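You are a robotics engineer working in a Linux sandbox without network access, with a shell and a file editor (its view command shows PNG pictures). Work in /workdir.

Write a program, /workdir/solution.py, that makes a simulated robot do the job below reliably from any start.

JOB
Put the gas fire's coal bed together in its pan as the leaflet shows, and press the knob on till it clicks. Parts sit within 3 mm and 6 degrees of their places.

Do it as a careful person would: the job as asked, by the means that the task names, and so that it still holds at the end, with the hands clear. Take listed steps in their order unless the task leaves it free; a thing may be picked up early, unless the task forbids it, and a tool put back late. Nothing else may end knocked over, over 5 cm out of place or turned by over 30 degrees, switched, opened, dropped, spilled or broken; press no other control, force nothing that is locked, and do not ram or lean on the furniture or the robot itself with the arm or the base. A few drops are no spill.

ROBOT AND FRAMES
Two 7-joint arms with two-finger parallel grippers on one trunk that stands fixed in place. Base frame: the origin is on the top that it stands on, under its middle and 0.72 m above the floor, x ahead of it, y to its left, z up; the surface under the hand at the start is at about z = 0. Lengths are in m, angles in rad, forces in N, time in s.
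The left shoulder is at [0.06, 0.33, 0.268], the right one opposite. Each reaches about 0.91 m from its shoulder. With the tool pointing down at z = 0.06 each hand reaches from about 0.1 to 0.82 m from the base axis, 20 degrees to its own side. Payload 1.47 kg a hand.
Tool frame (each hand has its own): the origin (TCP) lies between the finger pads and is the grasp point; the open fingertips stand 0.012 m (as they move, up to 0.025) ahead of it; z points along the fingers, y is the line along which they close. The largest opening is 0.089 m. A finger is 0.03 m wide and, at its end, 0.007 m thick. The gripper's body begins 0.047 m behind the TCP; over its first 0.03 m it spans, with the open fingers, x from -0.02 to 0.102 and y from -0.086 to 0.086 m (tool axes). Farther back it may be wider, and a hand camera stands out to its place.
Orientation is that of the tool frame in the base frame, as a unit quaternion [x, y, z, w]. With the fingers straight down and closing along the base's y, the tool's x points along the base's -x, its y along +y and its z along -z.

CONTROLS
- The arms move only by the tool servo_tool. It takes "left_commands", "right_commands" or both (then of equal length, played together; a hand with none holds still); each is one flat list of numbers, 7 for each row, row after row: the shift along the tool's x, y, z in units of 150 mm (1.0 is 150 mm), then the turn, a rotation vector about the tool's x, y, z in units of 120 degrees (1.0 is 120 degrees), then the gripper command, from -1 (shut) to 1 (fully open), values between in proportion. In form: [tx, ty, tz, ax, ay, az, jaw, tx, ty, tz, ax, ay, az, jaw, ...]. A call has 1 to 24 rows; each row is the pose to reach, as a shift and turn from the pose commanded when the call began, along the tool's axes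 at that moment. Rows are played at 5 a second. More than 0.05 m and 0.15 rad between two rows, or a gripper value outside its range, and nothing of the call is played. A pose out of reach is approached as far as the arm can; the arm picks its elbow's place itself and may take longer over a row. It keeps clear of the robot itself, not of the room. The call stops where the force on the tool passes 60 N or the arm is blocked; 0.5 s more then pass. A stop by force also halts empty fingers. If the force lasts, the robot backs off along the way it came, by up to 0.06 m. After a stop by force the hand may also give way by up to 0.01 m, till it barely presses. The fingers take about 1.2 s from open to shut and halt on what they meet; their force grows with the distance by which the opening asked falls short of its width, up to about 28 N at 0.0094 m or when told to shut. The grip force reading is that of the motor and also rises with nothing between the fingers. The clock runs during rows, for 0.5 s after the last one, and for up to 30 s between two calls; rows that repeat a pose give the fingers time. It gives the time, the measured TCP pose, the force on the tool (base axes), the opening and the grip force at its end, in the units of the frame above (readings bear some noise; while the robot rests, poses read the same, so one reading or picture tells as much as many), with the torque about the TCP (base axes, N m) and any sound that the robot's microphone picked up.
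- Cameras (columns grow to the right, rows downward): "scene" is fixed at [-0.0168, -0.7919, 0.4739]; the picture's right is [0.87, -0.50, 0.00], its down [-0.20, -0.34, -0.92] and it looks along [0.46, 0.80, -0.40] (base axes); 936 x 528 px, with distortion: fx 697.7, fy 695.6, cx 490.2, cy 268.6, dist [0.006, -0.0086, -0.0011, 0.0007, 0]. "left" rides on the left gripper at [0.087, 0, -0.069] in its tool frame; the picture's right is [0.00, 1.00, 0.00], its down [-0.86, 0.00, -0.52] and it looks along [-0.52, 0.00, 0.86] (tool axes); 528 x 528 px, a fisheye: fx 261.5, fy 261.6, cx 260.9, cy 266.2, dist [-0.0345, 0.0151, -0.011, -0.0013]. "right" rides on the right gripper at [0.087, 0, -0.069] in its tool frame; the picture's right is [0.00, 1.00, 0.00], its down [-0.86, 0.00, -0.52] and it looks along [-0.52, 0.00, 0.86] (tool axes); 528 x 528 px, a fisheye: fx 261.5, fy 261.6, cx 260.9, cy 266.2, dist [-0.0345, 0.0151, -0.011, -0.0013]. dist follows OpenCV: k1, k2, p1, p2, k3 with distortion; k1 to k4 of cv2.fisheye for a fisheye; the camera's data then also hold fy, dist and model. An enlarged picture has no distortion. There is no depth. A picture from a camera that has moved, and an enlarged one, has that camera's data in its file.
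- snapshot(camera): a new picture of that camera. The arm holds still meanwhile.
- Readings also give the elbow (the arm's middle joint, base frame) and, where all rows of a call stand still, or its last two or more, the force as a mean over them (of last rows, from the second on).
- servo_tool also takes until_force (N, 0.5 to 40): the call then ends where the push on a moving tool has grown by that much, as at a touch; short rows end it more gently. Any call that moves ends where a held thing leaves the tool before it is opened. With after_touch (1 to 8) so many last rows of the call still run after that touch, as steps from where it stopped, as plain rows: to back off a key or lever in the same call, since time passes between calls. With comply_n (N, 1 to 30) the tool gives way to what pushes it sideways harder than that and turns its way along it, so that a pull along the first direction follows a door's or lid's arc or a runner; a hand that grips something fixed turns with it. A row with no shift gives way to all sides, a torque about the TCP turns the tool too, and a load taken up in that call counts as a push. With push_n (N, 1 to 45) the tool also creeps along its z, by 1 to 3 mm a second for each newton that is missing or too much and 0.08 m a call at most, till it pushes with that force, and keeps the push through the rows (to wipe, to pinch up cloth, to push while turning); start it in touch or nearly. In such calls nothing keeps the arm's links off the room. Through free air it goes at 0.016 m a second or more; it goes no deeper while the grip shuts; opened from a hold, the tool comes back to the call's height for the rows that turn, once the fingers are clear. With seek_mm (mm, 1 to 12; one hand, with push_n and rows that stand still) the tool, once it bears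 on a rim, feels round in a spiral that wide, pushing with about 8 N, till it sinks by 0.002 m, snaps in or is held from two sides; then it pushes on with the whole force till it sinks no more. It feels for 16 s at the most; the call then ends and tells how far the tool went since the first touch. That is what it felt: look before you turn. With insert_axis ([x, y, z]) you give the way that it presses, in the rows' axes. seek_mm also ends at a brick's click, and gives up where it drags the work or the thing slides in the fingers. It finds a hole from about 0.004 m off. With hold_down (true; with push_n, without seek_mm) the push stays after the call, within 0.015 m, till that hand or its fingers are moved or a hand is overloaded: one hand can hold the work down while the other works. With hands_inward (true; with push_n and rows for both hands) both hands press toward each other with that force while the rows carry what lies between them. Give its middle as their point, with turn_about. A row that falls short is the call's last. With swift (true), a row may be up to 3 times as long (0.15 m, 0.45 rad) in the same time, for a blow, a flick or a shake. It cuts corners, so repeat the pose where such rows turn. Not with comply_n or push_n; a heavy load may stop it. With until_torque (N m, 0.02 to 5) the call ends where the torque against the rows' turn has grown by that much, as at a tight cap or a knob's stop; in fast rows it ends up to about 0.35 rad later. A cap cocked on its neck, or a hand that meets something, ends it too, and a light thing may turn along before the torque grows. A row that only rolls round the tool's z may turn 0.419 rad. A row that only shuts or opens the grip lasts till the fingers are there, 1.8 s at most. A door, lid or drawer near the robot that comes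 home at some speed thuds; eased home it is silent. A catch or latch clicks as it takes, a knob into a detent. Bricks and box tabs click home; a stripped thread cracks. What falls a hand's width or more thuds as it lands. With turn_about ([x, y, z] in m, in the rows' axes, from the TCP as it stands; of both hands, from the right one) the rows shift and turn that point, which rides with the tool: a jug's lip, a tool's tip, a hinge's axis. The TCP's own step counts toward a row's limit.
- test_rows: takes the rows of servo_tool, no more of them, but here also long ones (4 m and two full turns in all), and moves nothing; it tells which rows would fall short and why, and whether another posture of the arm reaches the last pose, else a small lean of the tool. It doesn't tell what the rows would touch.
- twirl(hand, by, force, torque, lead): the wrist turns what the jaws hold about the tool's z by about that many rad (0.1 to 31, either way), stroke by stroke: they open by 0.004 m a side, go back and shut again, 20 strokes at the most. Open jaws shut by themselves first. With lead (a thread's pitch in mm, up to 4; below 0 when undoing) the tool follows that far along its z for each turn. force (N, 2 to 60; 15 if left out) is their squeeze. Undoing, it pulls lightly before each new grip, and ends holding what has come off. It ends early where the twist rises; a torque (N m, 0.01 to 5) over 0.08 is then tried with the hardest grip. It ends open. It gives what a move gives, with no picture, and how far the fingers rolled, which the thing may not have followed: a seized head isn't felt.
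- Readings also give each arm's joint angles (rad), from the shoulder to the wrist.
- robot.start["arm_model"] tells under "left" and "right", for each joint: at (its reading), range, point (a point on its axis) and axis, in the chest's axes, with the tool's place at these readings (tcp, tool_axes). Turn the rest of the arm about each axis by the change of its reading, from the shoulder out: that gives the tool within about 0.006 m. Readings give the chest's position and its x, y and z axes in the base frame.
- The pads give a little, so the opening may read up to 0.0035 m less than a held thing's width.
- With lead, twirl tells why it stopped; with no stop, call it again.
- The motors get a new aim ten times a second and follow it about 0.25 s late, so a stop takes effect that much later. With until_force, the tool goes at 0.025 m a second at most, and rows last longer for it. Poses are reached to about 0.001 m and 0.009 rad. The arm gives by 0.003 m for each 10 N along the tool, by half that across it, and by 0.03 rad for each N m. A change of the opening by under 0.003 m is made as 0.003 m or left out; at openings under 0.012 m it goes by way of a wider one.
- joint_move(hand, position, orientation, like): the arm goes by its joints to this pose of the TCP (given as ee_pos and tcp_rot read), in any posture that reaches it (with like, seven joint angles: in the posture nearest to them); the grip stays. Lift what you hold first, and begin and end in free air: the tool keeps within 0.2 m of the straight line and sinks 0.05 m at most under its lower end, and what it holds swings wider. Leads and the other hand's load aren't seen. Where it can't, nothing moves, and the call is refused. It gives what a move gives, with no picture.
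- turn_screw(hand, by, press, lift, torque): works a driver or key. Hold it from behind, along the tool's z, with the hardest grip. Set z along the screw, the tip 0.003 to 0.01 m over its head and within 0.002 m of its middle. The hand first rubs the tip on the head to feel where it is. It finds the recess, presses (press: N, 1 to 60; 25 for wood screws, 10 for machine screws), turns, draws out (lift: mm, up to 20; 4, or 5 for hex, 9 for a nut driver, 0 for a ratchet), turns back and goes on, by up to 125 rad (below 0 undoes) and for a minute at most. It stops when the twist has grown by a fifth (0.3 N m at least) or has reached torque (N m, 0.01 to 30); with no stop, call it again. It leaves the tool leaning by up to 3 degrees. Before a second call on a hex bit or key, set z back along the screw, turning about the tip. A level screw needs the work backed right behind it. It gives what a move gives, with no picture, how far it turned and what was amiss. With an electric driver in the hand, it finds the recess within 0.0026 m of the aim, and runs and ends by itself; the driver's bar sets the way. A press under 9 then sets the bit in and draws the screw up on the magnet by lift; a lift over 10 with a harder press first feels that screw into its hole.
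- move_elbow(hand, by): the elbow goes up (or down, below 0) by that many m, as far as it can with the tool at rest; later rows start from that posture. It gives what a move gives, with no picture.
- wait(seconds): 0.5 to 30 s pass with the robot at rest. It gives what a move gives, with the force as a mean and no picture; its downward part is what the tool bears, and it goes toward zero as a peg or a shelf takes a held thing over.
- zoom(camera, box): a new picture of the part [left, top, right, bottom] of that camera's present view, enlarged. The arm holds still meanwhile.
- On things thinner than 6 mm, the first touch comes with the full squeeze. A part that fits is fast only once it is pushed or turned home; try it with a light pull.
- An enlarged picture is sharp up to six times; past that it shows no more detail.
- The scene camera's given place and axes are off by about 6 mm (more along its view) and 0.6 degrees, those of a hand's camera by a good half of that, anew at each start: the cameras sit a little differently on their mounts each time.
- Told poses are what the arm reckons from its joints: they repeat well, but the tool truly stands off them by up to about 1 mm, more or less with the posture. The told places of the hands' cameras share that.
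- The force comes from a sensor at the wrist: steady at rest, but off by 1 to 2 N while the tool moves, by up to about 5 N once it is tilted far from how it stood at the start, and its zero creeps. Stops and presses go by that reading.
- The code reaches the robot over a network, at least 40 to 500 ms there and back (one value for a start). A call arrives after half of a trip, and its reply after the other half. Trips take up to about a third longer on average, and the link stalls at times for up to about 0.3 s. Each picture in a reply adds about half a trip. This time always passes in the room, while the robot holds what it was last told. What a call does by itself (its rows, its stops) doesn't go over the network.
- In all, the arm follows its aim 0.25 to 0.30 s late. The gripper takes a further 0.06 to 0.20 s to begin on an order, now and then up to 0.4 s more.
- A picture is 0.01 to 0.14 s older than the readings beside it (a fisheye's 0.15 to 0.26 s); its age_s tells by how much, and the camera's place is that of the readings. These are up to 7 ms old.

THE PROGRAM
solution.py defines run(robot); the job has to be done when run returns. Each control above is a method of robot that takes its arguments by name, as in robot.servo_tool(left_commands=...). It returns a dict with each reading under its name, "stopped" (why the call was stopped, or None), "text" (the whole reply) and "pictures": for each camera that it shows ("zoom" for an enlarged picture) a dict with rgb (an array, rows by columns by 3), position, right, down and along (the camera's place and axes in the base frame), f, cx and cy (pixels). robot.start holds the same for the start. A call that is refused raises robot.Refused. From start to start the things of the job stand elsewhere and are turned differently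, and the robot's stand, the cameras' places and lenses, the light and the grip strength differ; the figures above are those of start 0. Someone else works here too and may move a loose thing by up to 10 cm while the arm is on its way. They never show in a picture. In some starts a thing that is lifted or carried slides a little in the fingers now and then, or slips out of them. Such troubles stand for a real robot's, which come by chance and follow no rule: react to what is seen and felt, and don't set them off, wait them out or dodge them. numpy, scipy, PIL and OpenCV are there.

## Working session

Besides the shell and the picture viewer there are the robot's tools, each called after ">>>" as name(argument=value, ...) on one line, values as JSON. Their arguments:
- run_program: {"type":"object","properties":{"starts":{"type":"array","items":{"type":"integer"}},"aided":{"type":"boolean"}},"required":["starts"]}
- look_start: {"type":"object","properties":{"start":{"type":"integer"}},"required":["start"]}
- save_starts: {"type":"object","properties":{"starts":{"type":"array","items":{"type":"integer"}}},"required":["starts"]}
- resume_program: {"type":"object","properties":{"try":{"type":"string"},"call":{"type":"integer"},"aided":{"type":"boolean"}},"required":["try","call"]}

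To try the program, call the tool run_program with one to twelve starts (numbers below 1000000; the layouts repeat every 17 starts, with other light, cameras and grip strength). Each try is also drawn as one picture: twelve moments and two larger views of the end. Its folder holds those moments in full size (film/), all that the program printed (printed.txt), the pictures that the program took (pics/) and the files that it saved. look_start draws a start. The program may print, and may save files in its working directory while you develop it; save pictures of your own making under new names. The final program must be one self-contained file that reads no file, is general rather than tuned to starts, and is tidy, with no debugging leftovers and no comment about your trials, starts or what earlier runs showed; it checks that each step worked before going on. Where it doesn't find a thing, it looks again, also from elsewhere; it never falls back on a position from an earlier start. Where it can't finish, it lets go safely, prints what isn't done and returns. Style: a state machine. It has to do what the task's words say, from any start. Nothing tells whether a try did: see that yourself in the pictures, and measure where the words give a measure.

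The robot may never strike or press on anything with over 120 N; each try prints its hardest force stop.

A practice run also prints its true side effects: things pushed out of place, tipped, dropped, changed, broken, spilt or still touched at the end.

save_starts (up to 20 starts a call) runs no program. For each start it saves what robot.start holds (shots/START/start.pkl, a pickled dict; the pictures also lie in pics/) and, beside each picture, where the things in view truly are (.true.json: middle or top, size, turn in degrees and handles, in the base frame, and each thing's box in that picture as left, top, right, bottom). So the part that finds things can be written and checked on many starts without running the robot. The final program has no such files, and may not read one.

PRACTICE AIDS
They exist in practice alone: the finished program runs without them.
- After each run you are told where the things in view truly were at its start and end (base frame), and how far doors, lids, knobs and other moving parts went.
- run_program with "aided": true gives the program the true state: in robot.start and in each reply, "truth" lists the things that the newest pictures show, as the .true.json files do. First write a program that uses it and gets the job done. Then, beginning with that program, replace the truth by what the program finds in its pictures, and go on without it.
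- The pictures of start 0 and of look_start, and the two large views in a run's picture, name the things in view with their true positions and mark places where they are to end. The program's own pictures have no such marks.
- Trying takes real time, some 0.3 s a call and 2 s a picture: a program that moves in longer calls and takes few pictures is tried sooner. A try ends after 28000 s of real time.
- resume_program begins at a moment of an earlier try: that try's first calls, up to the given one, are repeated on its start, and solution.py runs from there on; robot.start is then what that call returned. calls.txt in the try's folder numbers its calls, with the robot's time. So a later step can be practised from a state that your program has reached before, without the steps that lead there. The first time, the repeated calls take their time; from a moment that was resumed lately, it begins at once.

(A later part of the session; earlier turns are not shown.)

>>> run_program(starts=[149,153,162,163,165,166], aided=true)

```text
start 149: the program ran to its end; ended at 1079 s after 617 calls; force stops 0; side effects: none; picture: runs/030_start149/film.png
truly, at the start (base frame, m): burner pan middle [0.347, 0.287, 0.019], turned -85.0 degrees; burner plaque middle [0.259, 0.529, 0.003], turned 3.0 degrees; coal support middle [0.358, 0.668, 0.015], turned 5.0 degrees; moulded coal middle [0.545, 0.064, 0.011], turned -105.0 degrees; moulded coal middle [0.564, -0.015, 0.011], turned -30.0 degrees; moulded coal middle [0.537, -0.113, 0.011], turned 91.0 degrees; side cheek middle [0.15, -0.052, 0.048], turned -55.0 degrees; side cheek middle [0.184, -0.101, 0.048], turned -55.0 degrees; brass fret middle [0.412, -0.059, 0.035], turned -86.0 degrees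; valve knob middle [0.155, 0.34, 0.001], turned -180.0 degrees; fret stand middle [0.412, -0.059, 0.001], turned -86.0 degrees; gas fire leaflet middle [0.576, 0.358, 0.123], turned -89.0 degrees; verandah post middle [0.369, 0.888, 0.069], turned -88.0 degrees; short pine tree middle [0.444, 0.877, 0.066], turned -88.0 degrees; verandah post middle [0.366, 0.958, 0.069], turned -88.0 degrees; fretwork beam middle [0.301, 0.956, 0.02], turned -88.0 degrees
truly, at the end (base frame, m): burner pan middle [0.347, 0.287, 0.019], turned -85.0 degrees; burner plaque middle [0.332, 0.255, 0.027], turned -85.0 degrees; coal support middle [0.392, 0.26, 0.039], turned -85.0 degrees; moulded coal middle [0.391, 0.261, 0.077], turned -84.0 degrees; moulded coal middle [0.386, 0.324, 0.077], turned -81.0 degrees; moulded coal middle [0.399, 0.197, 0.077], turned -83.0 degrees; side cheek middle [0.376, 0.137, 0.058], turned -85.0 degrees; side cheek middle [0.354, 0.379, 0.058], turned -85.0 degrees; brass fret middle [0.284, 0.251, 0.045], turned -85.0 degrees; valve knob middle [0.288, 0.43, 0.045], turned -149.0 degrees; cedar slat middle [0.356, -0.584, 0.067], turned -88.0 degrees; cedar slat middle [0.401, -0.582, 0.067], turned -88.0 degrees; cedar slat middle [0.446, -0.58, 0.067], turned -88.0 degrees; cedar slat middle [0.491, -0.578, 0.067], turned -88.0 degrees; slat rack middle [0.446, -0.58, 0.004], turned -88.0 degrees; cedar slat middle [0.536, -0.576, 0.067], turned -88.0 degrees
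The coal bed is laid and the knob has clicked on.

start 153: the program ran to its end; ended at 1077 s after 635 calls; force stops 0; side effects: none; picture: runs/030_start153/film.png
truly, at the start (base frame, m): burner pan middle [0.352, 0.175, 0.029], turned -90.0 degrees; burner plaque middle [0.28, 0.391, 0.013], turned 5.0 degrees; coal support middle [0.326, 0.517, 0.025], turned 1.0 degrees; moulded coal middle [0.554, 0.003, 0.021], turned -82.0 degrees; moulded coal middle [0.515, -0.075, 0.021], turned 14.0 degrees; moulded coal middle [0.612, -0.206, 0.021], turned 86.0 degrees; side cheek middle [0.28, -0.318, 0.058], turned -66.0 degrees; side cheek middle [0.304, -0.373, 0.058], turned -66.0 degrees; brass fret middle [0.405, -0.153, 0.044], turned -83.0 degrees; valve knob middle [0.161, 0.267, 0.011], turned -156.0 degrees; fret stand middle [0.405, -0.153, 0.011], turned -83.0 degrees; gas fire leaflet middle [0.576, 0.269, 0.132], turned -81.0 degrees; cheek rack middle [0.292, -0.346, 0.011], turned -66.0 degrees
truly, at the end (base frame, m): burner pan middle [0.352, 0.175, 0.029], turned -90.0 degrees; burner plaque middle [0.334, 0.146, 0.037], turned -90.0 degrees; coal support middle [0.394, 0.145, 0.049], turned -90.0 degrees; moulded coal middle [0.395, 0.082, 0.087], turned -88.0 degrees; moulded coal middle [0.395, 0.145, 0.087], turned -88.0 degrees; moulded coal middle [0.396, 0.208, 0.087], turned -88.0 degrees; side cheek middle [0.369, 0.267, 0.068], turned -90.0 degrees; side cheek middle [0.367, 0.023, 0.068], turned -90.0 degrees; brass fret middle [0.286, 0.145, 0.054], turned -90.0 degrees; verandah post middle [0.282, 0.758, 0.079], turned -82.0 degrees; short pine tree middle [0.358, 0.753, 0.075], turned -82.0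 degrees; cedar slat middle [0.4, -0.709, 0.076], turned -82.0 degrees; verandah post middle [0.272, 0.827, 0.079], turned -82.0 degrees; cedar slat middle [0.445, -0.703, 0.076], turned -82.0 degrees; cedar slat middle [0.489, -0.698, 0.076], turned -82.0 degrees; sale sign middle [0.347, 0.837, 0.045], turned -82.0 degrees
The coal bed is laid and the knob has clicked on.

start 162: the program ran to its end; ended at 871 s after 615 calls; force stops 0; side effects: none; picture: runs/030_start162/film.png
truly, at the start (base frame, m): burner pan middle [0.295, 0.32, 0.027], turned -66.0 degrees; burner plaque middle [0.164, 0.521, 0.011], turned 13.0 degrees; coal support middle [0.091, 0.615, 0.023], turned -12.0 degrees; moulded coal middle [0.422, 0.108, 0.019], turned -66.0 degrees; moulded coal middle [0.452, 0.021, 0.019], turned -12.0 degrees; moulded coal middle [0.542, -0.074, 0.019], turned 100.0 degrees; side cheek middle [0.144, -0.073, 0.056], turned -97.0 degrees; side cheek middle [0.137, -0.133, 0.056], turned -97.0 degrees; brass fret middle [0.361, -0.019, 0.042], turned -70.0 degrees; valve knob middle [0.111, 0.416, 0.009], turned -153.0 degrees; fret stand middle [0.361, -0.019, 0.009], turned -70.0 degrees; verandah post middle [0.166, 0.885, 0.077], turned -77.0 degrees; short pine tree middle [0.242, 0.887, 0.073], turned -77.0 degrees; verandah post middle [0.15, 0.954, 0.077], turned -77.0 degrees; gas fire leaflet middle [0.529, 0.353, 0.13], turned -79.0 degrees; fretwork beam middle [0.087, 0.939, 0.028], turned -77.0 degrees
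truly, at the end (base frame, m): burner pan middle [0.295, 0.32, 0.027], turned -66.0 degrees; burner plaque middle [0.292, 0.285, 0.035], turned -66.0 degrees; coal support middle [0.346, 0.309, 0.047], turned 114.0 degrees; moulded coal middle [0.346, 0.309, 0.085], turned -64.0 degrees; moulded coal middle [0.32, 0.368, 0.085], turned -65.0 degrees; moulded coal middle [0.372, 0.25, 0.085], turned -66.0 degrees; side cheek middle [0.273, 0.41, 0.066], turned -66.0 degrees; side cheek middle [0.372, 0.188, 0.066], turned -66.0 degrees; brass fret middle [0.247, 0.266, 0.052], turned -66.0 degrees; valve knob middle [0.194, 0.437, 0.053], turned -169.0 degrees; cedar slat middle [0.416, -0.565, 0.074], turned -77.0 degrees; cedar slat middle [0.459, -0.555, 0.074], turned -77.0 degrees; cedar slat middle [0.503, -0.545, 0.074], turned -77.0 degrees; short pine tree middle [0.242, 0.887, 0.073], turned -77.0 degrees; verandah post middle [0.166, 0.885, 0.077], turned -77.0 degrees; cedar slat middle [0.547, -0.535, 0.074], turned -77.0 degrees
The coal bed is laid and the knob has clicked on.

start 163: the program ran to its end; ended at 632 s after 675 calls; force stops 0; side effects: none; picture: runs/030_start163/film.png
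truly, at the start (base frame, m): burner pan middle [0.392, 0.278, 0.02], turned -91.0 degrees; burner plaque middle [0.413, 0.51, 0.004], turned -1.0 degrees; coal support middle [0.392, 0.611, 0.016], turned -13.0 degrees; moulded coal middle [0.54, 0.039, 0.012], turned -107.0 degrees; moulded coal middle [0.589, -0.067, 0.012], turned 11.0 degrees; moulded coal middle [0.497, -0.197, 0.012], turned 35.0 degrees; side cheek middle [0.246, -0.058, 0.049], turned -82.0 degrees; side cheek middle [0.254, -0.117, 0.049], turned -82.0 degrees; brass fret middle [0.386, -0.095, 0.035], turned -94.0 degrees; valve knob middle [0.173, 0.389, 0.002], turned 151.0 degrees; fret stand middle [0.386, -0.095, 0.002], turned -94.0 degrees; gas fire leaflet middle [0.623, 0.291, 0.123], turned -95.0 degrees; cheek rack middle [0.25, -0.088, 0.002], turned -82.0 degrees
truly, at the end (base frame, m): burner pan middle [0.392, 0.278, 0.02], turned -91.0 degrees; burner plaque middle [0.374, 0.249, 0.028], turned -92.0 degrees; coal support middle [0.433, 0.247, 0.04], turned -91.0 degrees; moulded coal middle [0.54, 0.039, 0.012], turned -107.0 degrees; moulded coal middle [0.589, -0.067, 0.012], turned 12.0 degrees; moulded coal middle [0.497, -0.197, 0.012], turned 35.0 degrees; side cheek middle [0.411, 0.37, 0.059], turned -91.0 degrees; side cheek middle [0.405, 0.127, 0.059], turned -91.0 degrees; brass fret middle [0.326, 0.25, 0.045], turned -91.0 degrees; valve knob middle [0.173, 0.389, 0.002], turned 151.0 degrees; cedar slat middle [0.282, -0.605, 0.067], turned -95.0 degrees; cedar slat middle [0.326, -0.609, 0.067], turned -95.0 degrees; fret stand middle [0.386, -0.095, 0.002], turned -94.0 degrees; cedar slat middle [0.371, -0.613, 0.067], turned -95.0 degrees;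 cedar slat middle [0.416, -0.617, 0.067], turned -95.0 degrees; cedar slat middle [0.461, -0.621, 0.067], turned -95.0 degrees
CRASH , 2, 1.5), 0.0)
  File "solution.py", line 2247, in refine
    r=plain(views,thing,*a,**k)
  File "solution.py", line 698, in refine
    paint, share = np.array([paint_match(s.view, found, s.screens) for s in sightings]).T
    ^^^^^^^^^^^^
ValueError: not enough values to unpack (expected 2, got 0)

start 165: the program ran to its end; ended at 984 s after 501 calls; force stops 0; side effects: none; picture: runs/030_start165/film.png
truly, at the start (base frame, m): burner pan middle [0.335, 0.28, 0.02], turned -99.0 degrees; burner plaque middle [0.248, 0.502, 0.004], turned 6.0 degrees; coal support middle [0.266, 0.573, 0.016], turned 1.0 degrees; moulded coal middle [0.473, 0.027, 0.012], turned -79.0 degrees; moulded coal middle [0.437, -0.044, 0.012], turned 9.0 degrees; moulded coal middle [0.482, -0.123, 0.012], turned 32.0 degrees; side cheek middle [0.122, -0.158, 0.049], turned -83.0 degrees; side cheek middle [0.129, -0.217, 0.049], turned -83.0 degrees; brass fret middle [0.358, -0.111, 0.035], turned -81.0 degrees; valve knob middle [0.103, 0.409, 0.002], turned 158.0 degrees; fret stand middle [0.358, -0.111, 0.002], turned -81.0 degrees; gas fire leaflet middle [0.571, 0.293, 0.123], turned -86.0 degrees; cheek rack middle [0.125, -0.187, 0.002], turned -83.0 degrees
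truly, at the end (base frame, m): burner pan middle [0.335, 0.28, 0.02], turned -99.0 degrees; burner plaque middle [0.313, 0.252, 0.028], turned -99.0 degrees; coal support middle [0.373, 0.244, 0.04], turned -99.0 degrees; moulded coal middle [0.363, 0.179, 0.078], turned -98.0 degrees; moulded coal middle [0.373, 0.244, 0.078], turned -98.0 degrees; moulded coal middle [0.382, 0.307, 0.078], turned -98.0 degrees; side cheek middle [0.366, 0.368, 0.059], turned -99.0 degrees; side cheek middle [0.328, 0.127, 0.059], turned -99.0 degrees; brass fret middle [0.266, 0.261, 0.045], turned -99.0 degrees; valve knob middle [0.314, 0.433, 0.046], turned 115.0 degrees; cedar slat middle [0.326, -0.615, 0.067], turned -86.0 degrees; cedar slat middle [0.371, -0.611, 0.067], turned -86.0 degrees; cedar slat middle [0.416, -0.608, 0.067], turned -86.0 degrees; cedar slat middle [0.461, -0.605, 0.067], turned -86.0 degrees; slat rack middle [0.416, -0.608, 0.005], turned -86.0 degrees; verandah post middle [0.291, 0.857, 0.07], turned -86.0 degrees
The coal bed is laid and the knob has clicked on.

start 166: the program ran to its end; ended at 976 s after 614 calls; force stops 0; side effects: none; picture: runs/030_start166/film.png
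truly, at the start (base frame, m): burner pan middle [0.347, 0.287, 0.019], turned -85.0 degrees; burner plaque middle [0.258, 0.529, 0.003], turned 3.0 degrees; coal support middle [0.358, 0.668, 0.015], turned 5.0 degrees; moulded coal middle [0.545, 0.064, 0.011], turned -105.0 degrees; moulded coal middle [0.564, -0.014, 0.011], turned -30.0 degrees; moulded coal middle [0.537, -0.112, 0.011], turned 91.0 degrees; side cheek middle [0.15, -0.052, 0.048], turned -55.0 degrees; side cheek middle [0.184, -0.101, 0.048], turned -55.0 degrees; brass fret middle [0.412, -0.059, 0.035], turned -86.0 degrees; valve knob middle [0.155, 0.34, 0.001], turned -180.0 degrees; fret stand middle [0.412, -0.059, 0.001], turned -86.0 degrees; gas fire leaflet middle [0.576, 0.358, 0.123], turned -89.0 degrees
truly, at the end (base frame, m): burner pan middle [0.347, 0.287, 0.019], turned -85.0 degrees; burner plaque middle [0.332, 0.255, 0.027], turned -85.0 degrees; coal support middle [0.391, 0.261, 0.039], turned -85.0 degrees; moulded coal middle [0.391, 0.262, 0.077], turned -85.0 degrees; moulded coal middle [0.385, 0.326, 0.077], turned -84.0 degrees; moulded coal middle [0.396, 0.198, 0.077], turned -85.0 degrees; side cheek middle [0.376, 0.137, 0.058], turned -85.0 degrees; side cheek middle [0.354, 0.38, 0.058], turned -85.0 degrees; brass fret middle [0.283, 0.251, 0.045], turned -85.0 degrees; valve knob middle [0.288, 0.43, 0.045], turned 167.0 degrees; cedar slat middle [0.356, -0.583, 0.067], turned -88.0 degrees; cedar slat middle [0.401, -0.581, 0.067], turned -88.0 degrees; cedar slat middle [0.446, -0.58, 0.067], turned -88.0 degrees; cedar slat middle [0.491, -0.578, 0.067], turned -88.0 degrees; slat rack middle [0.446, -0.58, 0.004], turned -88.0 degrees;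 cedar slat middle [0.536, -0.576, 0.067], turned -88.0 degrees
The coal bed is laid and the knob has clicked on.
```

```bash
cd /workdir && cat runs/030_start163/printed.txt | tail -30; tail -40 runs/030_start163/dev.txt; cat devlog.py
```

```text
CRASH , 2, 1.5), 0.0)
  File "solution.py", line 2247, in refine
    r=plain(views,thing,*a,**k)
  File "solution.py", line 698, in refine
    paint, share = np.array([paint_match(s.view, found, s.screens) for s in sightings]).T
    ^^^^^^^^^^^^
ValueError: not enough values to unpack (expected 2, got 0)

      test_rows 658 left hand would fall short: row 14, 15, 16, 17, 18, 19, 20, 21, 22, 23, 24 (row 14: the arm would meet the robot's body; short by 0.005 m and 0.017 rad; another
      test_rows 659 left hand would fall short: row 3, 4, 5, 6, 7, 8, 9, 10, 11, 12, 13, 14, 15, 16, 17, 18, 19, 20, 21, 22, 23, 24 (row 3: joint 7 at its end (1 is at the shoulder
      test_rows 660 left hand would fall short: row 10, 11, 12, 13, 14, 15, 16, 17, 18, 19, 20, 21, 22, 23, 24 (row 10: joint 2, 7 at its end (1 is at the shoulder); short by 0.035
      test_rows 661 left hand would fall short: row 16, 17, 18, 19, 20, 21, 22, 23, 24 (row 16: the arm would meet the robot's body; short by 0.042 m and 0.105 rad; another posture
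      test_rows 662 left hand would fall short: row 11, 12, 13, 14, 15, 16, 17, 18, 19, 20, 21, 22, 23, 24 (row 11: the arm would meet the robot's body; short by 0.012 m and 0.017 
      test_rows 663 left hand would fall short: row 9, 10, 11, 12, 13, 14, 15, 16, 17, 18, 19, 20, 21, 22, 23, 24 (row 9: joint 7 at its end (1 is at the shoulder); short by 0.016 
      travel failed left [ 0.66 -0.63  0.2  -0.    0.    2.75] [ 0.3   1.    0.34  0.    0.   -0.  ] call 663
      test_rows 665 right hand would fall short: row 22, 23, 24 (row 22: the arm would meet the other arm; short by 0.041 m and 0.0 rad; no clear posture reaches the last pose from
      test_rows 666 right hand would fall short: row 22, 23, 24 (row 22: the arm would meet the other arm; short by 0.004 m and 0.0 rad; no clear posture reaches the last pose from
      test_rows 667 right hand would fall short: row 23, 24 (row 23: the arm would meet the other arm; short by 0.08 m and 0.0 rad; no clear posture reaches the last pose from here
      test_rows 668 right hand would fall short: row 23, 24 (row 23: the arm would meet the other arm; short by 0.075 m and 0.0 rad; no clear posture reaches the last pose from her
      test_rows 669 right hand would fall short: row 22, 23, 24 (row 22: the arm would meet the other arm; short by 0.032 m and 0.0 rad; no clear posture reaches the last pose from
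      test_rows 670 right hand would fall short: row 23, 24 (row 23: the arm would meet the other arm; short by 0.075 m and 0.0 rad; no clear posture reaches the last pose from her
      test_rows 671 right hand would fall short: row 22, 23, 24 (row 22: the arm would meet the other arm; short by 0.038 m and 0.0 rad; no clear posture reaches the last pose from
      test_rows 672 right hand would fall short: row 22, 23, 24 (row 22: the arm would meet the other arm; short by 0.009 m and 0.0 rad; no clear posture reaches the last pose from
      test_rows 673 right hand would fall short: row 23, 24 (row 23: the arm would meet the other arm; short by 0.077 m and 0.0 rad; no clear posture reaches the last pose from her
      test_rows 674 right hand would fall short: row 22, 23, 24 (row 22: the arm would meet the other arm; short by 0.036 m and 0.0 rad; no clear posture reaches the last pose from
      test_rows 675 right hand would fall short: row 22, 23, 24 (row 22: the arm would meet the other arm; short by 0.022 m and 0.0 rad; no clear posture reaches the last pose from
      travel failed right [ 0.3  -1.    0.34  0.    0.    0.01] [ 0.66  1.16  0.22  0.    0.   -1.16] call 675
Traceback (most recent call last):
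  File "solution.py", line 2271, in run
    state=state(); seq.append(name)
  File "solution.py", line 2160, in inspect
    if not scene.find_pan_again():
           ~~~~~~~~~~~~~~~~~~~~^^
  File "solution.py", line 1718, in find_pan_again
    if self.follow_pan(self.look_round(self.pan.middle, 0.2, (1.0, -1.0))):
       ~~~~~~~~~~~~~~~^^^^^^^^^^^^^^^^^^^^^^^^^^^^^^^^^^^^^^^^^^^^^^^^^^^^
  File "solution.py", line 2234, in g
    r=f(self,*a,**k); after(self,r,*a,**k); return r
  File "solution.py", line 1706, in follow_pan
    pan = refine(views, level, self.others(self.pan), PAN_DRIFT, (4, 2, 1.5), 0.0)
  File "solution.py", line 2247, in refine
    r=plain(views,thing,*a,**k)
  File "solution.py", line 698, in refine
    paint, share = np.array([paint_match(s.view, found, s.screens) for s in sightings]).T
    ^^^^^^^^^^^^
ValueError: not enough values to unpack (expected 2, got 0)

END ok calls 675 pics 72 t 630 cpu 144 elbows {'left': (0.2431, 134), 'right': (0.4369, 44)} {'grasp': 6, 'insert': 8, 'locate': 1}


import pickle as _pickle, time as _time, traceback as _tb
np.set_printoptions(precision=2,suppress=True,linewidth=200)
_F=open("dev.txt","w")
def say(*a): print(*a,file=_F,flush=True)
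KINDS={k.name:k for k in (PAN,RACK,STAND,PLAQUE,SUPPORT,CHEEK,FRET,COAL,KNOB)}; KINDS["gas fire leaflet"]=LEAFLET
class Spy:
    def __init__(s, robot):
        s.r=robot; s.start=robot.start; s.Refused=robot.Refused; s.n=0; s.log=[]; s.tag=""; s.job=None
        s.st={k:v for k,v in robot.start.items() if k not in("pictures","arm_model","text")}; s.truth=robot.start.get("truth") or []; s.low={}
    def __getattr__(s, name):
        f=getattr(s.r,name)
        def g(**kw):
            s.n+=1
            try: r=f(**kw)
            except s.Refused as e: say("      REFUSED",name,s.n,str(e)[:200]); raise
            if name=="test_rows" and "fall short" in r["text"]: say("      test_rows",s.n,r["text"][:160].replace("\n"," "))
            if "push_n" in kw: h="left" if "left_commands" in kw else "right"; say("      push",kw["push_n"],h,r[h+"_ee_pos"],r[h+"_tcp_rot"],r[h+"_wrist_force"])
            if name=="joint_move": say("      joint_move",kw["hand"],s.n,r["stopped"])
            if name not in("snapshot","zoom","test_rows"):
                s.st.update({k:v for k,v in r.items() if k not in("pictures","text","truth")})
                if r.get("heard"): say("      HEARD",r["heard"],"call",s.n)
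                if r.get("stopped") and ("as much as was asked" not in r["stopped"] or not s.tag.startswith(("insert","press","set_down"))): say("      STOPPED call",s.n,r["stopped"][:100])
                for h in("left","right"):
                    if h+"_elbow" in r and r[h+"_elbow"][2]<s.low.get(h,(9,))[0]: s.low[h]=(r[h+"_elbow"][2],s.n)
            if r.get("pictures"):
                s.truth=r.get("truth") or []; j=s.job
                k=list(r["pictures"])[0]
                s.log.append(dict(n=s.n,tag=s.tag,cam=kw.get("camera"),key=k,st=dict(s.st),truth=s.truth,pic={a:b for a,b in r["pictures"][k].items() if a!="rgb"},
                    things=[(t.kind.name,t.pose.copy(),t in j.scene.seated,j.pick is not None and t is j.part) for t in j.scene.things],mounts={a.name:a.mount for a in j.arms},
                    gripped={a.name:(a.gripped,a.slide) for a in j.arms},table=j.scene.table,ground=j.scene.ground,on_table=list(j.scene.on_table)))
            return r
        return g
    def off(s,t):
        ts=[x for x in s.truth if KINDS.get(x["name"]) is t.kind]
        if not ts: return ""
        P=apply(t.pose,t.kind.shape.corners); c=t.middle
        if t.kind is COAL: c=apply(t.pose,(0,0,0.021))
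        x=min(ts,key=lambda x:np.linalg.norm(c-x["centre"])); e=(c-x["centre"])*1000
        return "err %s tilt %.0f/%s dyaw %.0f"%(e.round(1),math.degrees(lean_of(t.pose)),x["tilt"],math.degrees(wrap(yaw_of(t.pose)-math.radians(x["yaw"]),2*math.pi/(t.kind.turns or 1))))
def _wrap(cls,name,after):
    f=getattr(cls,name)
    def g(self,*a,**k):
        r=f(self,*a,**k); after(self,r,*a,**k); return r
    g.__name__=name
    setattr(cls,name,g)
def _t(t): return "%s %.2f at %s lean %.0f"%(t.kind.name,t.score,(t.middle*1000).round(),math.degrees(lean_of(t.pose))) if t else "None"
HOOKS=[]
def run(robot):
    global refine, holes_seen
    hs=holes_seen
    def holes_seen(v,t,o):
        r=hs(v,t,o); say("      holes %.1f lean %.0f views %d"%(r,math.degrees(lean_of(t.pose)),len(v))); return r
    spy=Spy(robot); job=spy.job=Job(spy); t0=_time.process_time(); seq=[]; last={}
    plain=refine
    def refine(views,thing,*a,**k):
        r=plain(views,thing,*a,**k)
        if thing.kind is PAN and a[1:] and a[1] is PAN_DRIFT: last["pan"]=r.score
        return r
    _wrap(Scene,"guesses",lambda s,r,v,k,*a,**kw: say("    guesses",k.name,len(v),[(round(float(t.score),2),(t.middle*1000).round().astype(int).tolist(),round(math.degrees(lean_of(t.pose)))) for t in r[:3]]))
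    _wrap(Scene,"closer",lambda s,r,g,*a: say("    closer",_t(r),spy.off(r),"call",spy.n))
    _wrap(Scene,"calibrate",lambda s,r,a: say("    calib",a.name,bool(r),(a.mount[:3,3]*1000).round(1),(rotvec_of(a.mount)*1000).round(1),spy.off(s.pan)))
    _wrap(Scene,"travel",lambda s,r,a,*x,**k: r or say("      travel failed",a.name,a.polar(a.aim),a.polar(x[0]),"call",spy.n))
    _wrap(Scene,"recheck",lambda s,r,v,t: say("    recheck",r,spy.off(t)))
    _wrap(Scene,"follow_pan",lambda s,r,v: say("    pan",r,"%.2f"%last.get("pan",0),spy.off(s.pan)))
    _wrap(Scene,"hunt",lambda s,r,k,*a: say("    HUNT",k.name,_t(r),spy.off(r) if r else ""))
    def watched(j,r):
        if r is None: say("    not held",j.arm.opening); return
        d=j.arm.slide; say("    held %.2f"%j.part.score,"slid",(d[:3]*1000).round(1),np.degrees(d[3:]).round(1),spy.off(j.part))
    _wrap(Job,"watch_part",watched)
    _wrap(Job,"take",lambda j,r,p: r or say("    TAKE FAILED",p.arm.name,spy.st[p.arm.name+"_grip_width"]))
    _wrap(Job,"insert",lambda j,r: say("    ->",r.__name__,"miss",j.misses))
    def sat(s,r,t,foot):
        d=inv(s.pan.pose@foot)@t.pose; say("    sits",r,t.kind.name,"%.2f"%t.score,(d[:3,3]*1000).round(1),"%.1f deg"%math.degrees(turned_from(t,s.pan.pose@foot)),spy.off(t))
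    _wrap(Scene,"sits",sat)
    try:
        state=job.start
        while state:
            name=state.__name__; m=job.pick; spy.tag=name+(" "+m.thing.kind.name if m and name not in("choose","inspect") else "")
            if name not in("choose","release"): say(spy.tag,"call",spy.n,"t %.0f cpu %.0f"%(spy.st["time"],_time.process_time()-t0))
            state=state(); seq.append(name)
            for hook in HOOKS: state=hook(job,name,state) or state
            if state and state.__name__=="look_again": say("    TRUTH",[(x["centre"],x["size"],x["yaw"],x["tilt"]) for x in spy.truth if KINDS.get(x["name"]) is m.thing.kind])
            if name=="choose" and state.__name__=="approach": m=job.pick; say("CHOSE",m.thing.kind.name,m.arm.name,"step",job.step,"cost %.1f"%m.cost,"lean %.0f"%math.degrees(lean_of(m.thing.pose@m.grip.tool@TOOL_DOWN)),"width %.3f open %.3f"%(m.grip.width,m.opening))
            if name=="carry" and job.goal: say("    GOAL",job.goal.way,"%.1f"%job.goal.cost,"yaw %.0f"%math.degrees(yaw_of(job.goal.place)),"tilt %.0f"%math.degrees(lean_of(job.goal.place)))
    except Exception: say(_tb.format_exc()); print("CRASH",_tb.format_exc()[-300:])
    finally:
        say("END",job.trouble or "ok","calls",spy.n,"pics",len(spy.log),"t %.0f cpu %.0f"%(spy.st["time"],_time.process_time()-t0),"elbows",spy.low,{k:seq.count(k) for k in("grasp","insert","lost","look_again","locate","hand_over","set_down","press") if seq.count(k)})
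        _pickle.dump(spy.log,open("log.pkl","wb"))
```

```bash
cd /workdir && python rep.py 030 > b1.txt; wc b1.txt; head -c 6000 b1.txt; cat rep.py
```

```text
  94 1942 9756 b1.txt
== 030_start149 END ok calls 617 pics 122 t 1079 cpu 197  {'grasp': 10, 'insert': 10, 'look_again': 1, 'locate': 1, 'press': 1}
   take_stock call 66 | travel failed left [ 0.4 -1.27 0.19 -0.28 0.08 -1.86] [ 0.45 -1.37 0.18 0.06 0.29 -0.2 ] call 128
   CHOSE valve knob | CHOSE valve knob left step None cost 8.2 lean 25 width 0.034 open 0.054
   grasp valve knob | recheck False err [ 4. -89.5 -1.4] tilt 0/0 dyaw -4
   grasp valve knob | TAKE FAILED left 0.054
   locate valve knob | closer valve knob 0.16 at [159. 341. 3.] lean 48 err [ 10.6 -89.3 1.8] tilt 48/0 dyaw 89 call 245
   locate valve knob | TRUTH [([0.148, 0.43, 0.001], [0.034, 0.034, 0.022], -171.0, 0)]
   look_again valve kno | HUNT valve knob valve knob 0.84 at [147. 430. -0.] lean 0 err [-0.6 -0.1 -1.4] tilt 0/0 dyaw 169
   align side cheek | held 0.88 slid [ 4. -0.1 -4.6] [ 0.4 -1.2 -0. ] err [1.9 0.2 4.1] tilt 1/1 dyaw 0
   press valve knob | push 45 left [0.2886, 0.4288, 0.08] [0.966, 0.259, 0.0, 0.001] [0.3, 0.4, 45.0]
== 030_start153 END ok calls 635 pics 122 t 1077 cpu 140  {'grasp': 11, 'insert': 15, 'locate': 2, 'set_down': 1, 'press': 1}
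   CHOSE valve knob | CHOSE valve knob left step None cost 2.6 lean 25 width 0.034 open 0.054
   carry valve knob | GOAL table 43.8 yaw 90 tilt 0
   insert burner plaque | -> release miss 3
   insert coal support | -> release miss 3
   put_back brass fret | STOPPED call 390 stopped in row 8 (right hand): the force on the tool changed by as much as was asked; the commanded
   lift brass fret | held 0.80 slid [0.6 0. 2.1] [-0. 1.6 -0.1] err [ 1.2 -0.1 -4.5] tilt 2/1 dyaw 0
   press valve knob | push 45 left [0.3092, 0.3233, 0.0896] [1.0, -0.001, 0.002, -0.002] [1.3, 1.4, 43.5]
== 030_start162 END ok calls 615 pics 116 t 871 cpu 142  {'grasp': 10, 'insert': 13, 'locate': 1, 'set_down': 1, 'press': 1}
   calibrate call 35 | travel failed right [0.36 0.75 0.34 0. 0. 1.3 ] [ 0.62 1.37 0.24 -0.3 0.05 -1.67] call 45
   take_stock call 71 | travel failed left [ 0.45 -1.26 0.19 -0. 0. -1.36] [ 0.46 -1.53 0.19 0.3 -0.01 -1.61] call 132
   take_stock call 71 | travel failed left [ 0.47 -1.44 0.2 0. -0. -1.69] [ 0.52 -1.37 0.19 -0.1 0.28 0.33] call 148
   CHOSE valve knob | CHOSE valve knob left step None cost 3.8 lean 25 width 0.034 open 0.054
   carry valve knob | GOAL table 46.0 yaw 156 tilt 0
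   insert valve knob | -> release miss 3
   press valve knob | push 45 left [0.1839, 0.4271, 0.0882] [0.922, 0.387, 0.001, 0.009] [8.0, 7.4, 50.6]
== 030_start163 END ok calls 675 pics 72 t 630 cpu 144  {'grasp': 6, 'insert': 8, 'locate': 1}
   insert coal support | -> release miss 3
   carry moulded coal | travel failed left [ 0.66 -0.64 0.05 0. 0. 2.71] [ 0.38 -0.22 0.12 0.01 -0.01 0.5 ] call 336
   carry moulded coal | travel failed left [ 0.66 -0.64 0.05 0. 0. 2.71] [ 0.38 -0.21 0.12 -0. -0.01 -0.81] call 350
   carry moulded coal | travel failed left [ 0.66 -0.64 0.05 0. 0. 2.71] [ 0.38 -0.21 0.12 0. -0.01 -0.54] call 364
   carry moulded coal | travel failed left [ 0.66 -0.64 0.05 0. 0. 2.71] [ 0.41 0.6 0.05 0.01 -0.01 0.24] call 376
   carry moulded coal | travel failed left [ 0.66 -0.64 0.05 0. 0. 2.71] [ 0.41 0.6 0.05 0. -0.01 -0.28] call 388
   carry moulded coal | travel failed left [ 0.66 -0.64 0.05 0. 0. 2.71] [ 0.41 0.6 0.05 0.01 -0.01 0.76] call 400
   carry moulded coal | travel failed left [ 0.66 -0.64 0.05 0. 0. 2.71] [ 0.41 0.6 0.05 -0. -0.01 -0.8 ] call 412
   carry moulded coal | GOAL table 44.2 yaw -120 tilt 0
   put_down moulded coa | STOPPED call 415 stopped in row 7 (left hand): the force on the tool changed by as much as was asked; the commanded p
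   locate moulded coal | travel failed left [ 0.66 -0.64 0.09 0. 0. 2.72] [ 0.64 -0.74 0.11 0. 0. 1.27] call 425
   locate moulded coal | travel failed left [ 0.66 -0.64 0.09 0. 0. 2.72] [ 0.61 -0.71 0.11 0. 0. 0.71] call 433
   locate moulded coal | travel failed left [ 0.66 -0.64 0.09 0. 0. 2.72] [ 0.63 -0.78 0.08 0.29 -0.08 1.31] call 441
   locate moulded coal | travel failed left [ 0.66 -0.64 0.09 0. 0. 2.72] [ 0.3 1. 0.34 0. 0. -0. ] call 449
   locate moulded coal | travel failed right [ 0.3 -1. 0.34 0. 0. 0.01] [0.52 0.45 0.11 0. 0. 0.07] call 450
   locate moulded coal | travel failed left [ 0.66 -0.64 0.13 0. 0. 2.71] [ 0.3 1. 0.34 0. 0. -0. ] call 458
   locate moulded coal | travel failed right [ 0.3 -1. 0.34 0. 0. 0.01] [ 0.5 0.45 0.08 0.02 -0.3 0.07] call 459
   locate moulded coal | travel failed left [ 0.66 -0.64 0.14 -0. 0. 2.72] [ 0.3 1. 0.34 0. 0. -0. ] call 467
   locate moulded coal | travel failed right [ 0.3 -1. 0.34 0. 0. 0.01] [ 0.53 0.52 0.11 0. 0. -0.52] call 468
   locate moulded coal | travel failed left [ 0.66 -0.64 0.15 0. 0. 2.73] [ 0.3 1. 0.34 0. 0. -0. ] call 476
   locate moulded coal | travel failed right [ 0.3 -1. 0.34 0. 0. 0.01] [ 0.56 0.57 0.11 0. 0. -1.09] call 477
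   locate moulded coal | travel failed left [ 0.66 -0.64 0.16 0. 0. 2.73] [ 0.3 1. 0.34 0. 0. -0. ] call 485
   locate moulded coal | travel failed right [ 0.3 -1. 0.34 0. 0. 0.01] [ 0.57 0.52 0.12 0.26 0.15 -1.04] call 486
   locate moulded coal | travel failed left [ 0.66 -0.64 0.17 -0. 0. 2.73] [ 0.3 1. 0.34 0. 0. -0. ] call 494
   locate moulded coal | travel failed right [ 0.3 -1. 0.34 0. 0. 0.01] [ 0.54 0.61 0.08 -0.27 -0.13 -1.13] call 495
   locate moulded coal | travel failed left [ 0.66 -0.63 0.17 0. 0. 2.73] [ 0.59 -0.66 0.11 0. 0. 0.13] call 504
   locate moulded coal | travel failed left [ 0.66 -0.63 0.17 0. 0. 2.73] [ 0.57 -0.66 0.08 0.04 -0.3 0.14] call 513
   locate moulded coal | travel failed left [ 0.66 -0.63 0.17 0. 0. 2.73] [ 0.59 -0.66 0.17 0. 0. 0.13] call 521
   locate moulded coal | closer moulded coal 0.94 at [589. -67. 12.] lean 1 err [ -0.1 0.5 -22.6] tilt 1/0 dyaw -1 call 521
   inspect call 521 | travel failed left [ 0.66 -0.63 0.17 0. 0. 2.73] [ 0.32 -0.36 0.22 0. 0. 1.41] call 529
   inspect call 521 | travel failed left [ 0.66 -0.63 0.17 0. 0. 2.73] [ 0.28 -0.31 0.22 0. 0. 0.83] call 537
   inspect caimport sys,glob,re
for d in sorted(glob.glob('runs/'+sys.argv[1]+'*')):
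    L=open(d+'/dev.txt').read().split('\n'); print('==',d[5:],re.sub(r"elbows.*?\}","",L[-2])[:190]); state=''; lastn=''
    for l in L[:-2]:
        if l and not l.startswith(' '): state=l
        show=any(k in l for k in('TRUTH','not held','travel failed','REFUSED','sits False','recheck False','Traceback','Error','thud','calib left False','calib right False','STOPPED','TAKE FAILED','HUNT','pan False','GOAL hand','GOAL table','step None','DROP','push 45'))
        m=re.search(r'held (\S+) slid \[(.*?)\] \[(.*?)\] err \[(.*?)\] tilt (\d+)/(\d+)',l)
        if m:
            sl=[float(x) for x in m[2].split()]; er=[float(x) for x in m[4].split()]
            if max(map(abs,er))>3.8 or abs(int(m[5])-int(m[6]))>2 or float(m[1])<0.5 or (len(sys.argv)>2 and max(map(abs,sl))>3): show=True
        m=re.search(r'closer \D+ (\S+) at .*lean (\d+)',l)
        if m and (float(m[1])<0.6 or int(m[2])>0): show=True
        m=re.search(r'-> (\w+) miss (\d+)',l)
        if m and m[1]!='align' and int(m[2])>2: show=True
        m=re.search(r'sits True \D+ (\S+) ',l)
        if m and float(m[1])<0.5: show=True
        if show: print('  ',' '.join(state.split()[:3])[:20],'|',re.sub(r'np.float64|array|  +',' ',l.strip())[:160])
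```

```bash
cd /workdir && grep -n "CHOSE moulded coal" runs/030_start163/dev.txt; awk '/CHOSE moulded coal/{f=1} f' runs/030_start163/dev.txt | head -36 | cut -c1-230; cat src/e_arm.py
```

```text
148:CHOSE moulded coal left step 5 cost 0.7 lean 0 width 0.046 open 0.066
CHOSE moulded coal left step 5 cost 0.7 lean 0 width 0.046 open 0.066
approach moulded coal call 311 t 516 cpu 111
    recheck True err [ 0.2 -0.  -1. ] tilt 0/0 dyaw 2
grasp moulded coal call 315 t 526 cpu 111
    recheck True err [ 0.4  0.  -1. ] tilt 0/0 dyaw -0
lift moulded coal call 321 t 540 cpu 111
    held 0.95 slid [ 0.8  0.5 -2.4] [-0.4 -0.7  2.9] err [-0.3  0.7  0.5] tilt 1/0 dyaw -1
carry moulded coal call 324 t 543 cpu 111
      test_rows 325 left hand would fall short: row 9, 10, 11, 12, 13, 14, 15, 16, 17, 18, 19, 20, 21, 22, 23, 24 (row 9: joint 7 at its end (1 is at the shoulder); short by 0.005 
      test_rows 326 left hand would fall short: row 9, 10, 11, 12, 13, 14, 15, 16, 17, 18, 19, 20, 21, 22, 23, 24 (row 9: joint 7 at its end (1 is at the shoulder); short by 0.004 
      test_rows 327 left hand would fall short: row 13, 14, 15, 16, 17, 18, 19, 20, 21, 22, 23, 24 (row 13: joint 2, 7 at its end (1 is at the shoulder); short by 0.012 m and 0.122
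      test_rows 328 left hand would fall short: row 3, 4, 5, 6, 7, 8, 9, 10, 11, 12, 13, 14, 15, 16, 17, 18, 19, 20, 21, 22, 23, 24 (row 3: joint 7 at its end (1 is at the shoulder
      test_rows 329 left hand would fall short: row 12, 13, 14, 15, 16, 17, 18, 19, 20, 21, 22, 23, 24 (row 12: joint 2, 7 at its end (1 is at the shoulder); short by 0.005 m and 0
      test_rows 330 left hand would fall short: row 15, 16, 17, 18, 19, 20, 21, 22, 23, 24 (row 15: the arm would meet the robot's body; short by 0.004 m and 0.07 rad; another post
      test_rows 331 left hand would fall short: row 13, 14, 15, 16, 17, 18, 19, 20, 21, 22, 23, 24 (row 13: the arm would meet the robot's body; short by 0.018 m and 0.192 rad; ano
      test_rows 332 left hand would fall short: row 10, 11, 12, 13, 14, 15, 16, 17, 18, 19, 20, 21, 22, 23, 24 (row 10: joint 7 at its end (1 is at the shoulder); short by 0.004 m 
      test_rows 333 left hand would fall short: row 3, 4, 5, 6, 7, 8, 9, 10, 11, 12, 13, 14, 15, 16, 17, 18, 19, 20, 21, 22, 23, 24 (row 3: joint 7 at its end (1 is at the shoulder
      test_rows 334 left hand would fall short: row 13, 14, 15, 16, 17, 18, 19, 20, 21, 22, 23, 24 (row 13: joint 2, 7 at its end (1 is at the shoulder); short by 0.016 m and 0.175
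      test_rows 335 left hand would fall short: row 13, 14, 15, 16, 17, 18, 19, 20, 21, 22, 23, 24 (row 13: joint 2, 7 at its end (1 is at the shoulder); short by 0.02 m and 0.209 
      test_rows 336 left hand would fall short: row 8, 9, 10, 11, 12, 13, 14, 15, 16, 17, 18, 19, 20, 21, 22 (row 8: joint 7 at its end (1 is at the shoulder); short by 0.006 m and
      travel failed left [ 0.66 -0.64  0.05  0.    0.    2.71] [ 0.38 -0.22  0.12  0.01 -0.01  0.5 ] call 336
    held 0.94 slid [ 0.7  0.5 -2.2] [-0.5 -0.6  3. ] err [-0.3  0.7  0.5] tilt 1/0 dyaw -1
      test_rows 339 left hand would fall short: row 7, 8, 9, 10, 11, 12, 13, 14, 15, 16, 17, 18, 19, 20, 21, 22, 23, 24 (row 7: joint 7 at its end (1 is at the shoulder); short by 
      test_rows 340 left hand would fall short: row 3, 4, 5, 6, 7, 8, 9, 10, 11, 12, 13, 14, 15, 16, 17, 18, 19, 20, 21, 22, 23, 24 (row 3: joint 7 at its end (1 is at the shoulder
      test_rows 341 left hand would fall short: row 7, 8, 9, 10, 11, 12, 13, 14, 15, 16, 17, 18, 19, 20, 21, 22, 23, 24 (row 7: joint 7 at its end (1 is at the shoulder); short by 
      test_rows 342 left hand would fall short: row 10, 11, 12, 13, 14, 15, 16, 17, 18, 19, 20, 21, 22, 23, 24 (row 10: joint 2, 7 at its end (1 is at the shoulder); short by 0.008
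      test_rows 343 left hand would fall short: row 9, 10, 11, 12, 13, 14, 15, 16, 17, 18, 19, 20, 21, 22, 23, 24 (row 9: joint 2, 7 at its end (1 is at the shoulder); short by 0.0
      test_rows 344 left hand would fall short: row 12, 13, 14, 15, 16, 17, 18, 19, 20, 21, 22, 23, 24 (row 12: the arm would meet the robot's body; short by 0.006 m and 0.157 rad;
      test_rows 345 left hand would fall short: row 10, 11, 12, 13, 14, 15, 16, 17, 18, 19, 20, 21, 22, 23, 24 (row 10: the arm would meet the robot's body; short by 0.011 m and 0.
      test_rows 346 left hand would fall short: row 9, 10, 11, 12, 13, 14, 15, 16, 17, 18, 19, 20, 21, 22, 23, 24 (row 9: joint 7 at its end (1 is at the shoulder); short by 0.016 
      test_rows 347 left hand would fall short: row 9, 10, 11, 12, 13, 14, 15, 16, 17, 18, 19, 20, 21, 22, 23, 24 (row 9: joint 2, 7 at its end (1 is at the shoulder); short by 0.0
      test_rows 348 left hand would fall short: row 3, 4, 5, 6, 7, 8, 9, 10, 11, 12, 13, 14, 15, 16, 17, 18, 19, 20, 21, 22, 23, 24 (row 3: joint 7 at its end (1 is at the shoulder
      test_rows 349 left hand would fall short: row 9, 10, 11, 12, 13, 14, 15, 16, 17, 18, 19, 20, 21, 22, 23, 24 (row 9: joint 2, 7 at its end (1 is at the shoulder); short by 0.0
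      test_rows 350 left hand would fall short: row 6, 7, 8, 9, 10, 11, 12, 13, 14, 15, 16, 17, 18, 19, 20, 21, 22, 23, 24 (row 6: joint 7 at its end (1 is at the shoulder); short 
      travel failed left [ 0.66 -0.64  0.05  0.    0.    2.71] [ 0.38 -0.21  0.12 -0.   -0.01 -0.81] call 350
    held 0.95 slid [ 0.8  0.5 -2.3] [-0.4 -0.6  2.9] err [-0.3  0.8  0.5] tilt 1/0 dyaw -1


# ---------------------------------------------------------------- the arms

ROW_SHIFT, ROW_TURN = 0.04, 0.13
ROWS_PER_CALL = 20
WRIST_BACK, WRIST_OFFSET = 0.247, 0.076
ARM_SHORTEST, ARM_LONGEST, MOST_TWIST = 0.1, 0.642, 2.75

# Points of the hand, each with the distance that the robot likes to keep between it and the arm's column.
KNUCKLES = np.array([(x, side * y, z, room) for side in (-1, 1)
                     for x, y, z, room in ((0, 0.045, 0.02, 0.095), (0.01, 0.04, -0.07, 0.12))])
PARKED_JOINTS = [-1.0, -0.6, 0.0, 2.25, 0.0, 1.45, 0.0]


def between(a, b, share):
    turn = pose(rotvec=share * rotvec_of(inv(a) @ b))
    return shifted(a @ turn, share * (b[:3, 3] - a[:3, 3]))


def apart(a, b):
    """Distance and angle between two poses."""
    return np.linalg.norm(a[:3, 3] - b[:3, 3]), np.linalg.norm(rotvec_of(inv(a) @ b))


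def line(a, b, step=ROW_SHIFT):
    distance, angle = apart(a, b)
    n = max(1, math.ceil(max(distance / step, angle / ROW_TURN)))
    return [between(a, b, (i + 1) / n) for i in range(n)]


class Arm:
    """One arm: its readings, the pose it was last told to take, and the calls that move it."""

    def __init__(self, robot, readings, name):
        self.robot, self.readings, self.name = robot, readings, name
        self.side = 1 if name == "left" else -1
        chest = np.array(robot.start["chest position"])
        self.shoulder = chest + np.array(robot.start["arm_model"][name]["point"][0]) @ robot.start["chest axes"]
        self.aim = self.tool
        self.order = self.opening
        self.mount = np.eye(4)
        self.grey = np.zeros(3)
        self.heard = []
        self.load, self.gripped, self.slide = None, np.eye(4), np.zeros(6)
        self.parked = self.placed([0.3, self.side, 0.34, 0, 0, 0])

    def read(self, key):
        return self.readings[f"{self.name}_{key}"]

    @property
    def tool(self):
        return pose(self.read("ee_pos"), Rotation.from_quat(self.read("tcp_rot")).as_rotvec())

    @property
    def opening(self):
        return float(np.clip(self.read("grip_width"), 0, FULL_OPENING))

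    @property
    def in_hand(self):
        """The pose of the load in the tool's frame."""
        return nudged(self.gripped, self.slide, np.zeros(3))

    @property
    def holding(self):
        return self.order == 0 and self.opening > 0.004

    def call(self, control, **arguments):
        reply = getattr(self.robot, control)(**arguments)
        self.readings.update(reply)
        if reply.get("heard"):
            self.heard.append(str(reply["heard"]))
        return reply

    def rows(self, poses):
        jaw = 2 * self.order / FULL_OPENING - 1
        numbers, turn = [], np.zeros(3)
        for step in (inv(self.aim) @ p for p in poses):
            short = rotvec_of(step)
            turn = min((short, short - 2 * math.pi * unit(short)), key=lambda r: np.linalg.norm(r - turn))
            numbers += [*step[:3, 3] / 0.15, *turn / math.radians(120), jaw]
        return {f"{self.name}_commands": [float(n) for n in numbers]}

    def play(self, poses, **options):
        """Go through the poses. Tells whether the last one was reached."""
        for first in range(0, len(poses), ROWS_PER_CALL):
            chunk = poses[first:first + ROWS_PER_CALL]
            reply = self.call("servo_tool", **self.rows(chunk), **options)
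            distance, angle = apart(chunk[-1], self.tool)
            self.aim = chunk[-1] if distance < 0.9 * MM and angle < 0.007 else self.tool
            if reply["stopped"] or distance > 8 * MM or angle > 0.06:
                return False
        return True

    def move(self, target, step=ROW_SHIFT, **options):
        return self.play(line(self.aim, target, step), **options)

    def grip(self, opening):
        self.order = min(opening, FULL_OPENING)
        self.call("servo_tool", **self.rows([self.aim]))

    def unwind(self):
        """Go by the joints to the parking pose, with the elbow up."""
        try:
            self.call("joint_move", hand=self.name, position=self.parked[:3, 3].tolist(), like=PARKED_JOINTS,
                      orientation=Rotation.from_matrix(self.parked[:3, :3]).as_quat().tolist())
        except self.robot.Refused:
            return
        self.aim = self.tool

    def rest(self, seconds=0.5):
        self.call("wait", seconds=seconds)

    def can_follow(self, *legs):
        """Ask the robot whether it can go through these lists of poses; it moves nothing."""
        spare = (24 - 2 * len(legs)) / sum(len(leg) for leg in legs)
        poses = [leg[i] for leg in legs
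                 for i in np.unique(np.linspace(0, len(leg) - 1, 2 + int(spare * len(leg))).round().astype(int))]
        try:
            return "fall short" not in self.robot.test_rows(**self.rows(poses))["text"]
        except self.robot.Refused:
            return False

    def polar(self, T):
        """A pose as radius, bearing and height from the shoulder, the hand's tilt and its twist."""
        x, y = T[:2, 3] - self.shoulder[:2]
        bearing = math.atan2(y, x)
        local = flat(0, 0, 0, -bearing) @ T @ TOOL_DOWN
        tilt = unit(np.cross(UP, local[:3, 2])) * lean_of(local)
        twist = yaw_of(pose(rotvec=-tilt) @ local)
        if abs(twist) > MOST_TWIST + 0.1:
            wrist = self.side * self.read("joint angles")[6]
            twist = wrist + wrap(twist - wrist)
        return np.r_[math.hypot(x, y), bearing, T[2, 3], tilt[:2], twist]

    def placed(self, polar):
        radius, bearing, height, tilt_x, tilt_y, twist = polar
        hand = pose((radius, 0, height), (tilt_x, tilt_y, 0)) @ flat(0, 0, 0, twist) @ TOOL_DOWN
        return flat(*self.shoulder[:2], 0, bearing) @ hand

    def sweep(self, corners):
        """Poses along polar corners, near enough to each other to be rows."""
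        poses = []
        for a, b in zip(corners, corners[1:]):
            d = np.abs(b - a)
            length = math.hypot(d[0], d[2], d[1] * max(a[0], b[0]))
            angle = abs(b[1] + b[5] - a[1] - a[5]) + math.hypot(d[3], d[4]) + 0.6 * d[1]
            n = math.ceil(max(length / ROW_SHIFT, angle / ROW_TURN) - 1e-6)
            poses += [self.placed(a + (b - a) * (i + 1) / n) for i in range(n)]
        return poses

    def stretch(self, T):
        """How far the wrist is from the shoulder with the tool at T."""
        wrist = T[:3, 3] - WRIST_BACK * T[:3, 2] - self.shoulder
        along = wrist @ T[:3, 2]
        return math.hypot(along, np.linalg.norm(wrist - along * T[:3, 2]) - WRIST_OFFSET)

    def from_column(self, T, back=WRIST_BACK):
        """How far the wrist, or another point behind the TCP, is from the arm's column with the tool at T."""
        return np.linalg.norm((backed(T, back)[:3, 3] - self.shoulder)[:2])

    def lifted(self, T, height):
        """The pose after a lift from T: straight up, or along the tool where the arm's own column is in the way."""
        roomy = self.from_column(T) > 0.23 and self.from_column(T, 0.0) > 0.13
        return raised(T, height) if roomy else backed(T, height / -T[2, 2])

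    def strain(self, T):
        """How awkward a pose is for this arm; infinite where it is out of reach."""
        stretch, from_column, (_, bearing, _, _, _, twist) = self.stretch(T), self.from_column(T), self.polar(T)
        too_twisted = abs(twist) > MOST_TWIST or abs(bearing) > 2.3
        if not ARM_SHORTEST < stretch < ARM_LONGEST or from_column < 0.175 or too_twisted:
            return math.inf
        lacking = KNUCKLES[:, 3] - np.linalg.norm((apply(T, KNUCKLES[:, :3]) - self.shoulder)[:, :2], axis=1)
        cramped = max(0.0, (0.22 - from_column) / 0.012, lacking.max() / 0.004)
        far = max(0.0, stretch - 0.55) / 0.05
        return cramped ** 2 + far ** 2 + (twist / 1.8) ** 4 + max(0.0, -self.side * bearing - 0.9) * 2

    def look(self):
        """A picture of the hand's camera, taken at rest."""
        self.rest()
        picture = self.robot.snapshot(camera=self.name)["pictures"][self.name]
        return View(picture, self, self.tool, self.opening)
```

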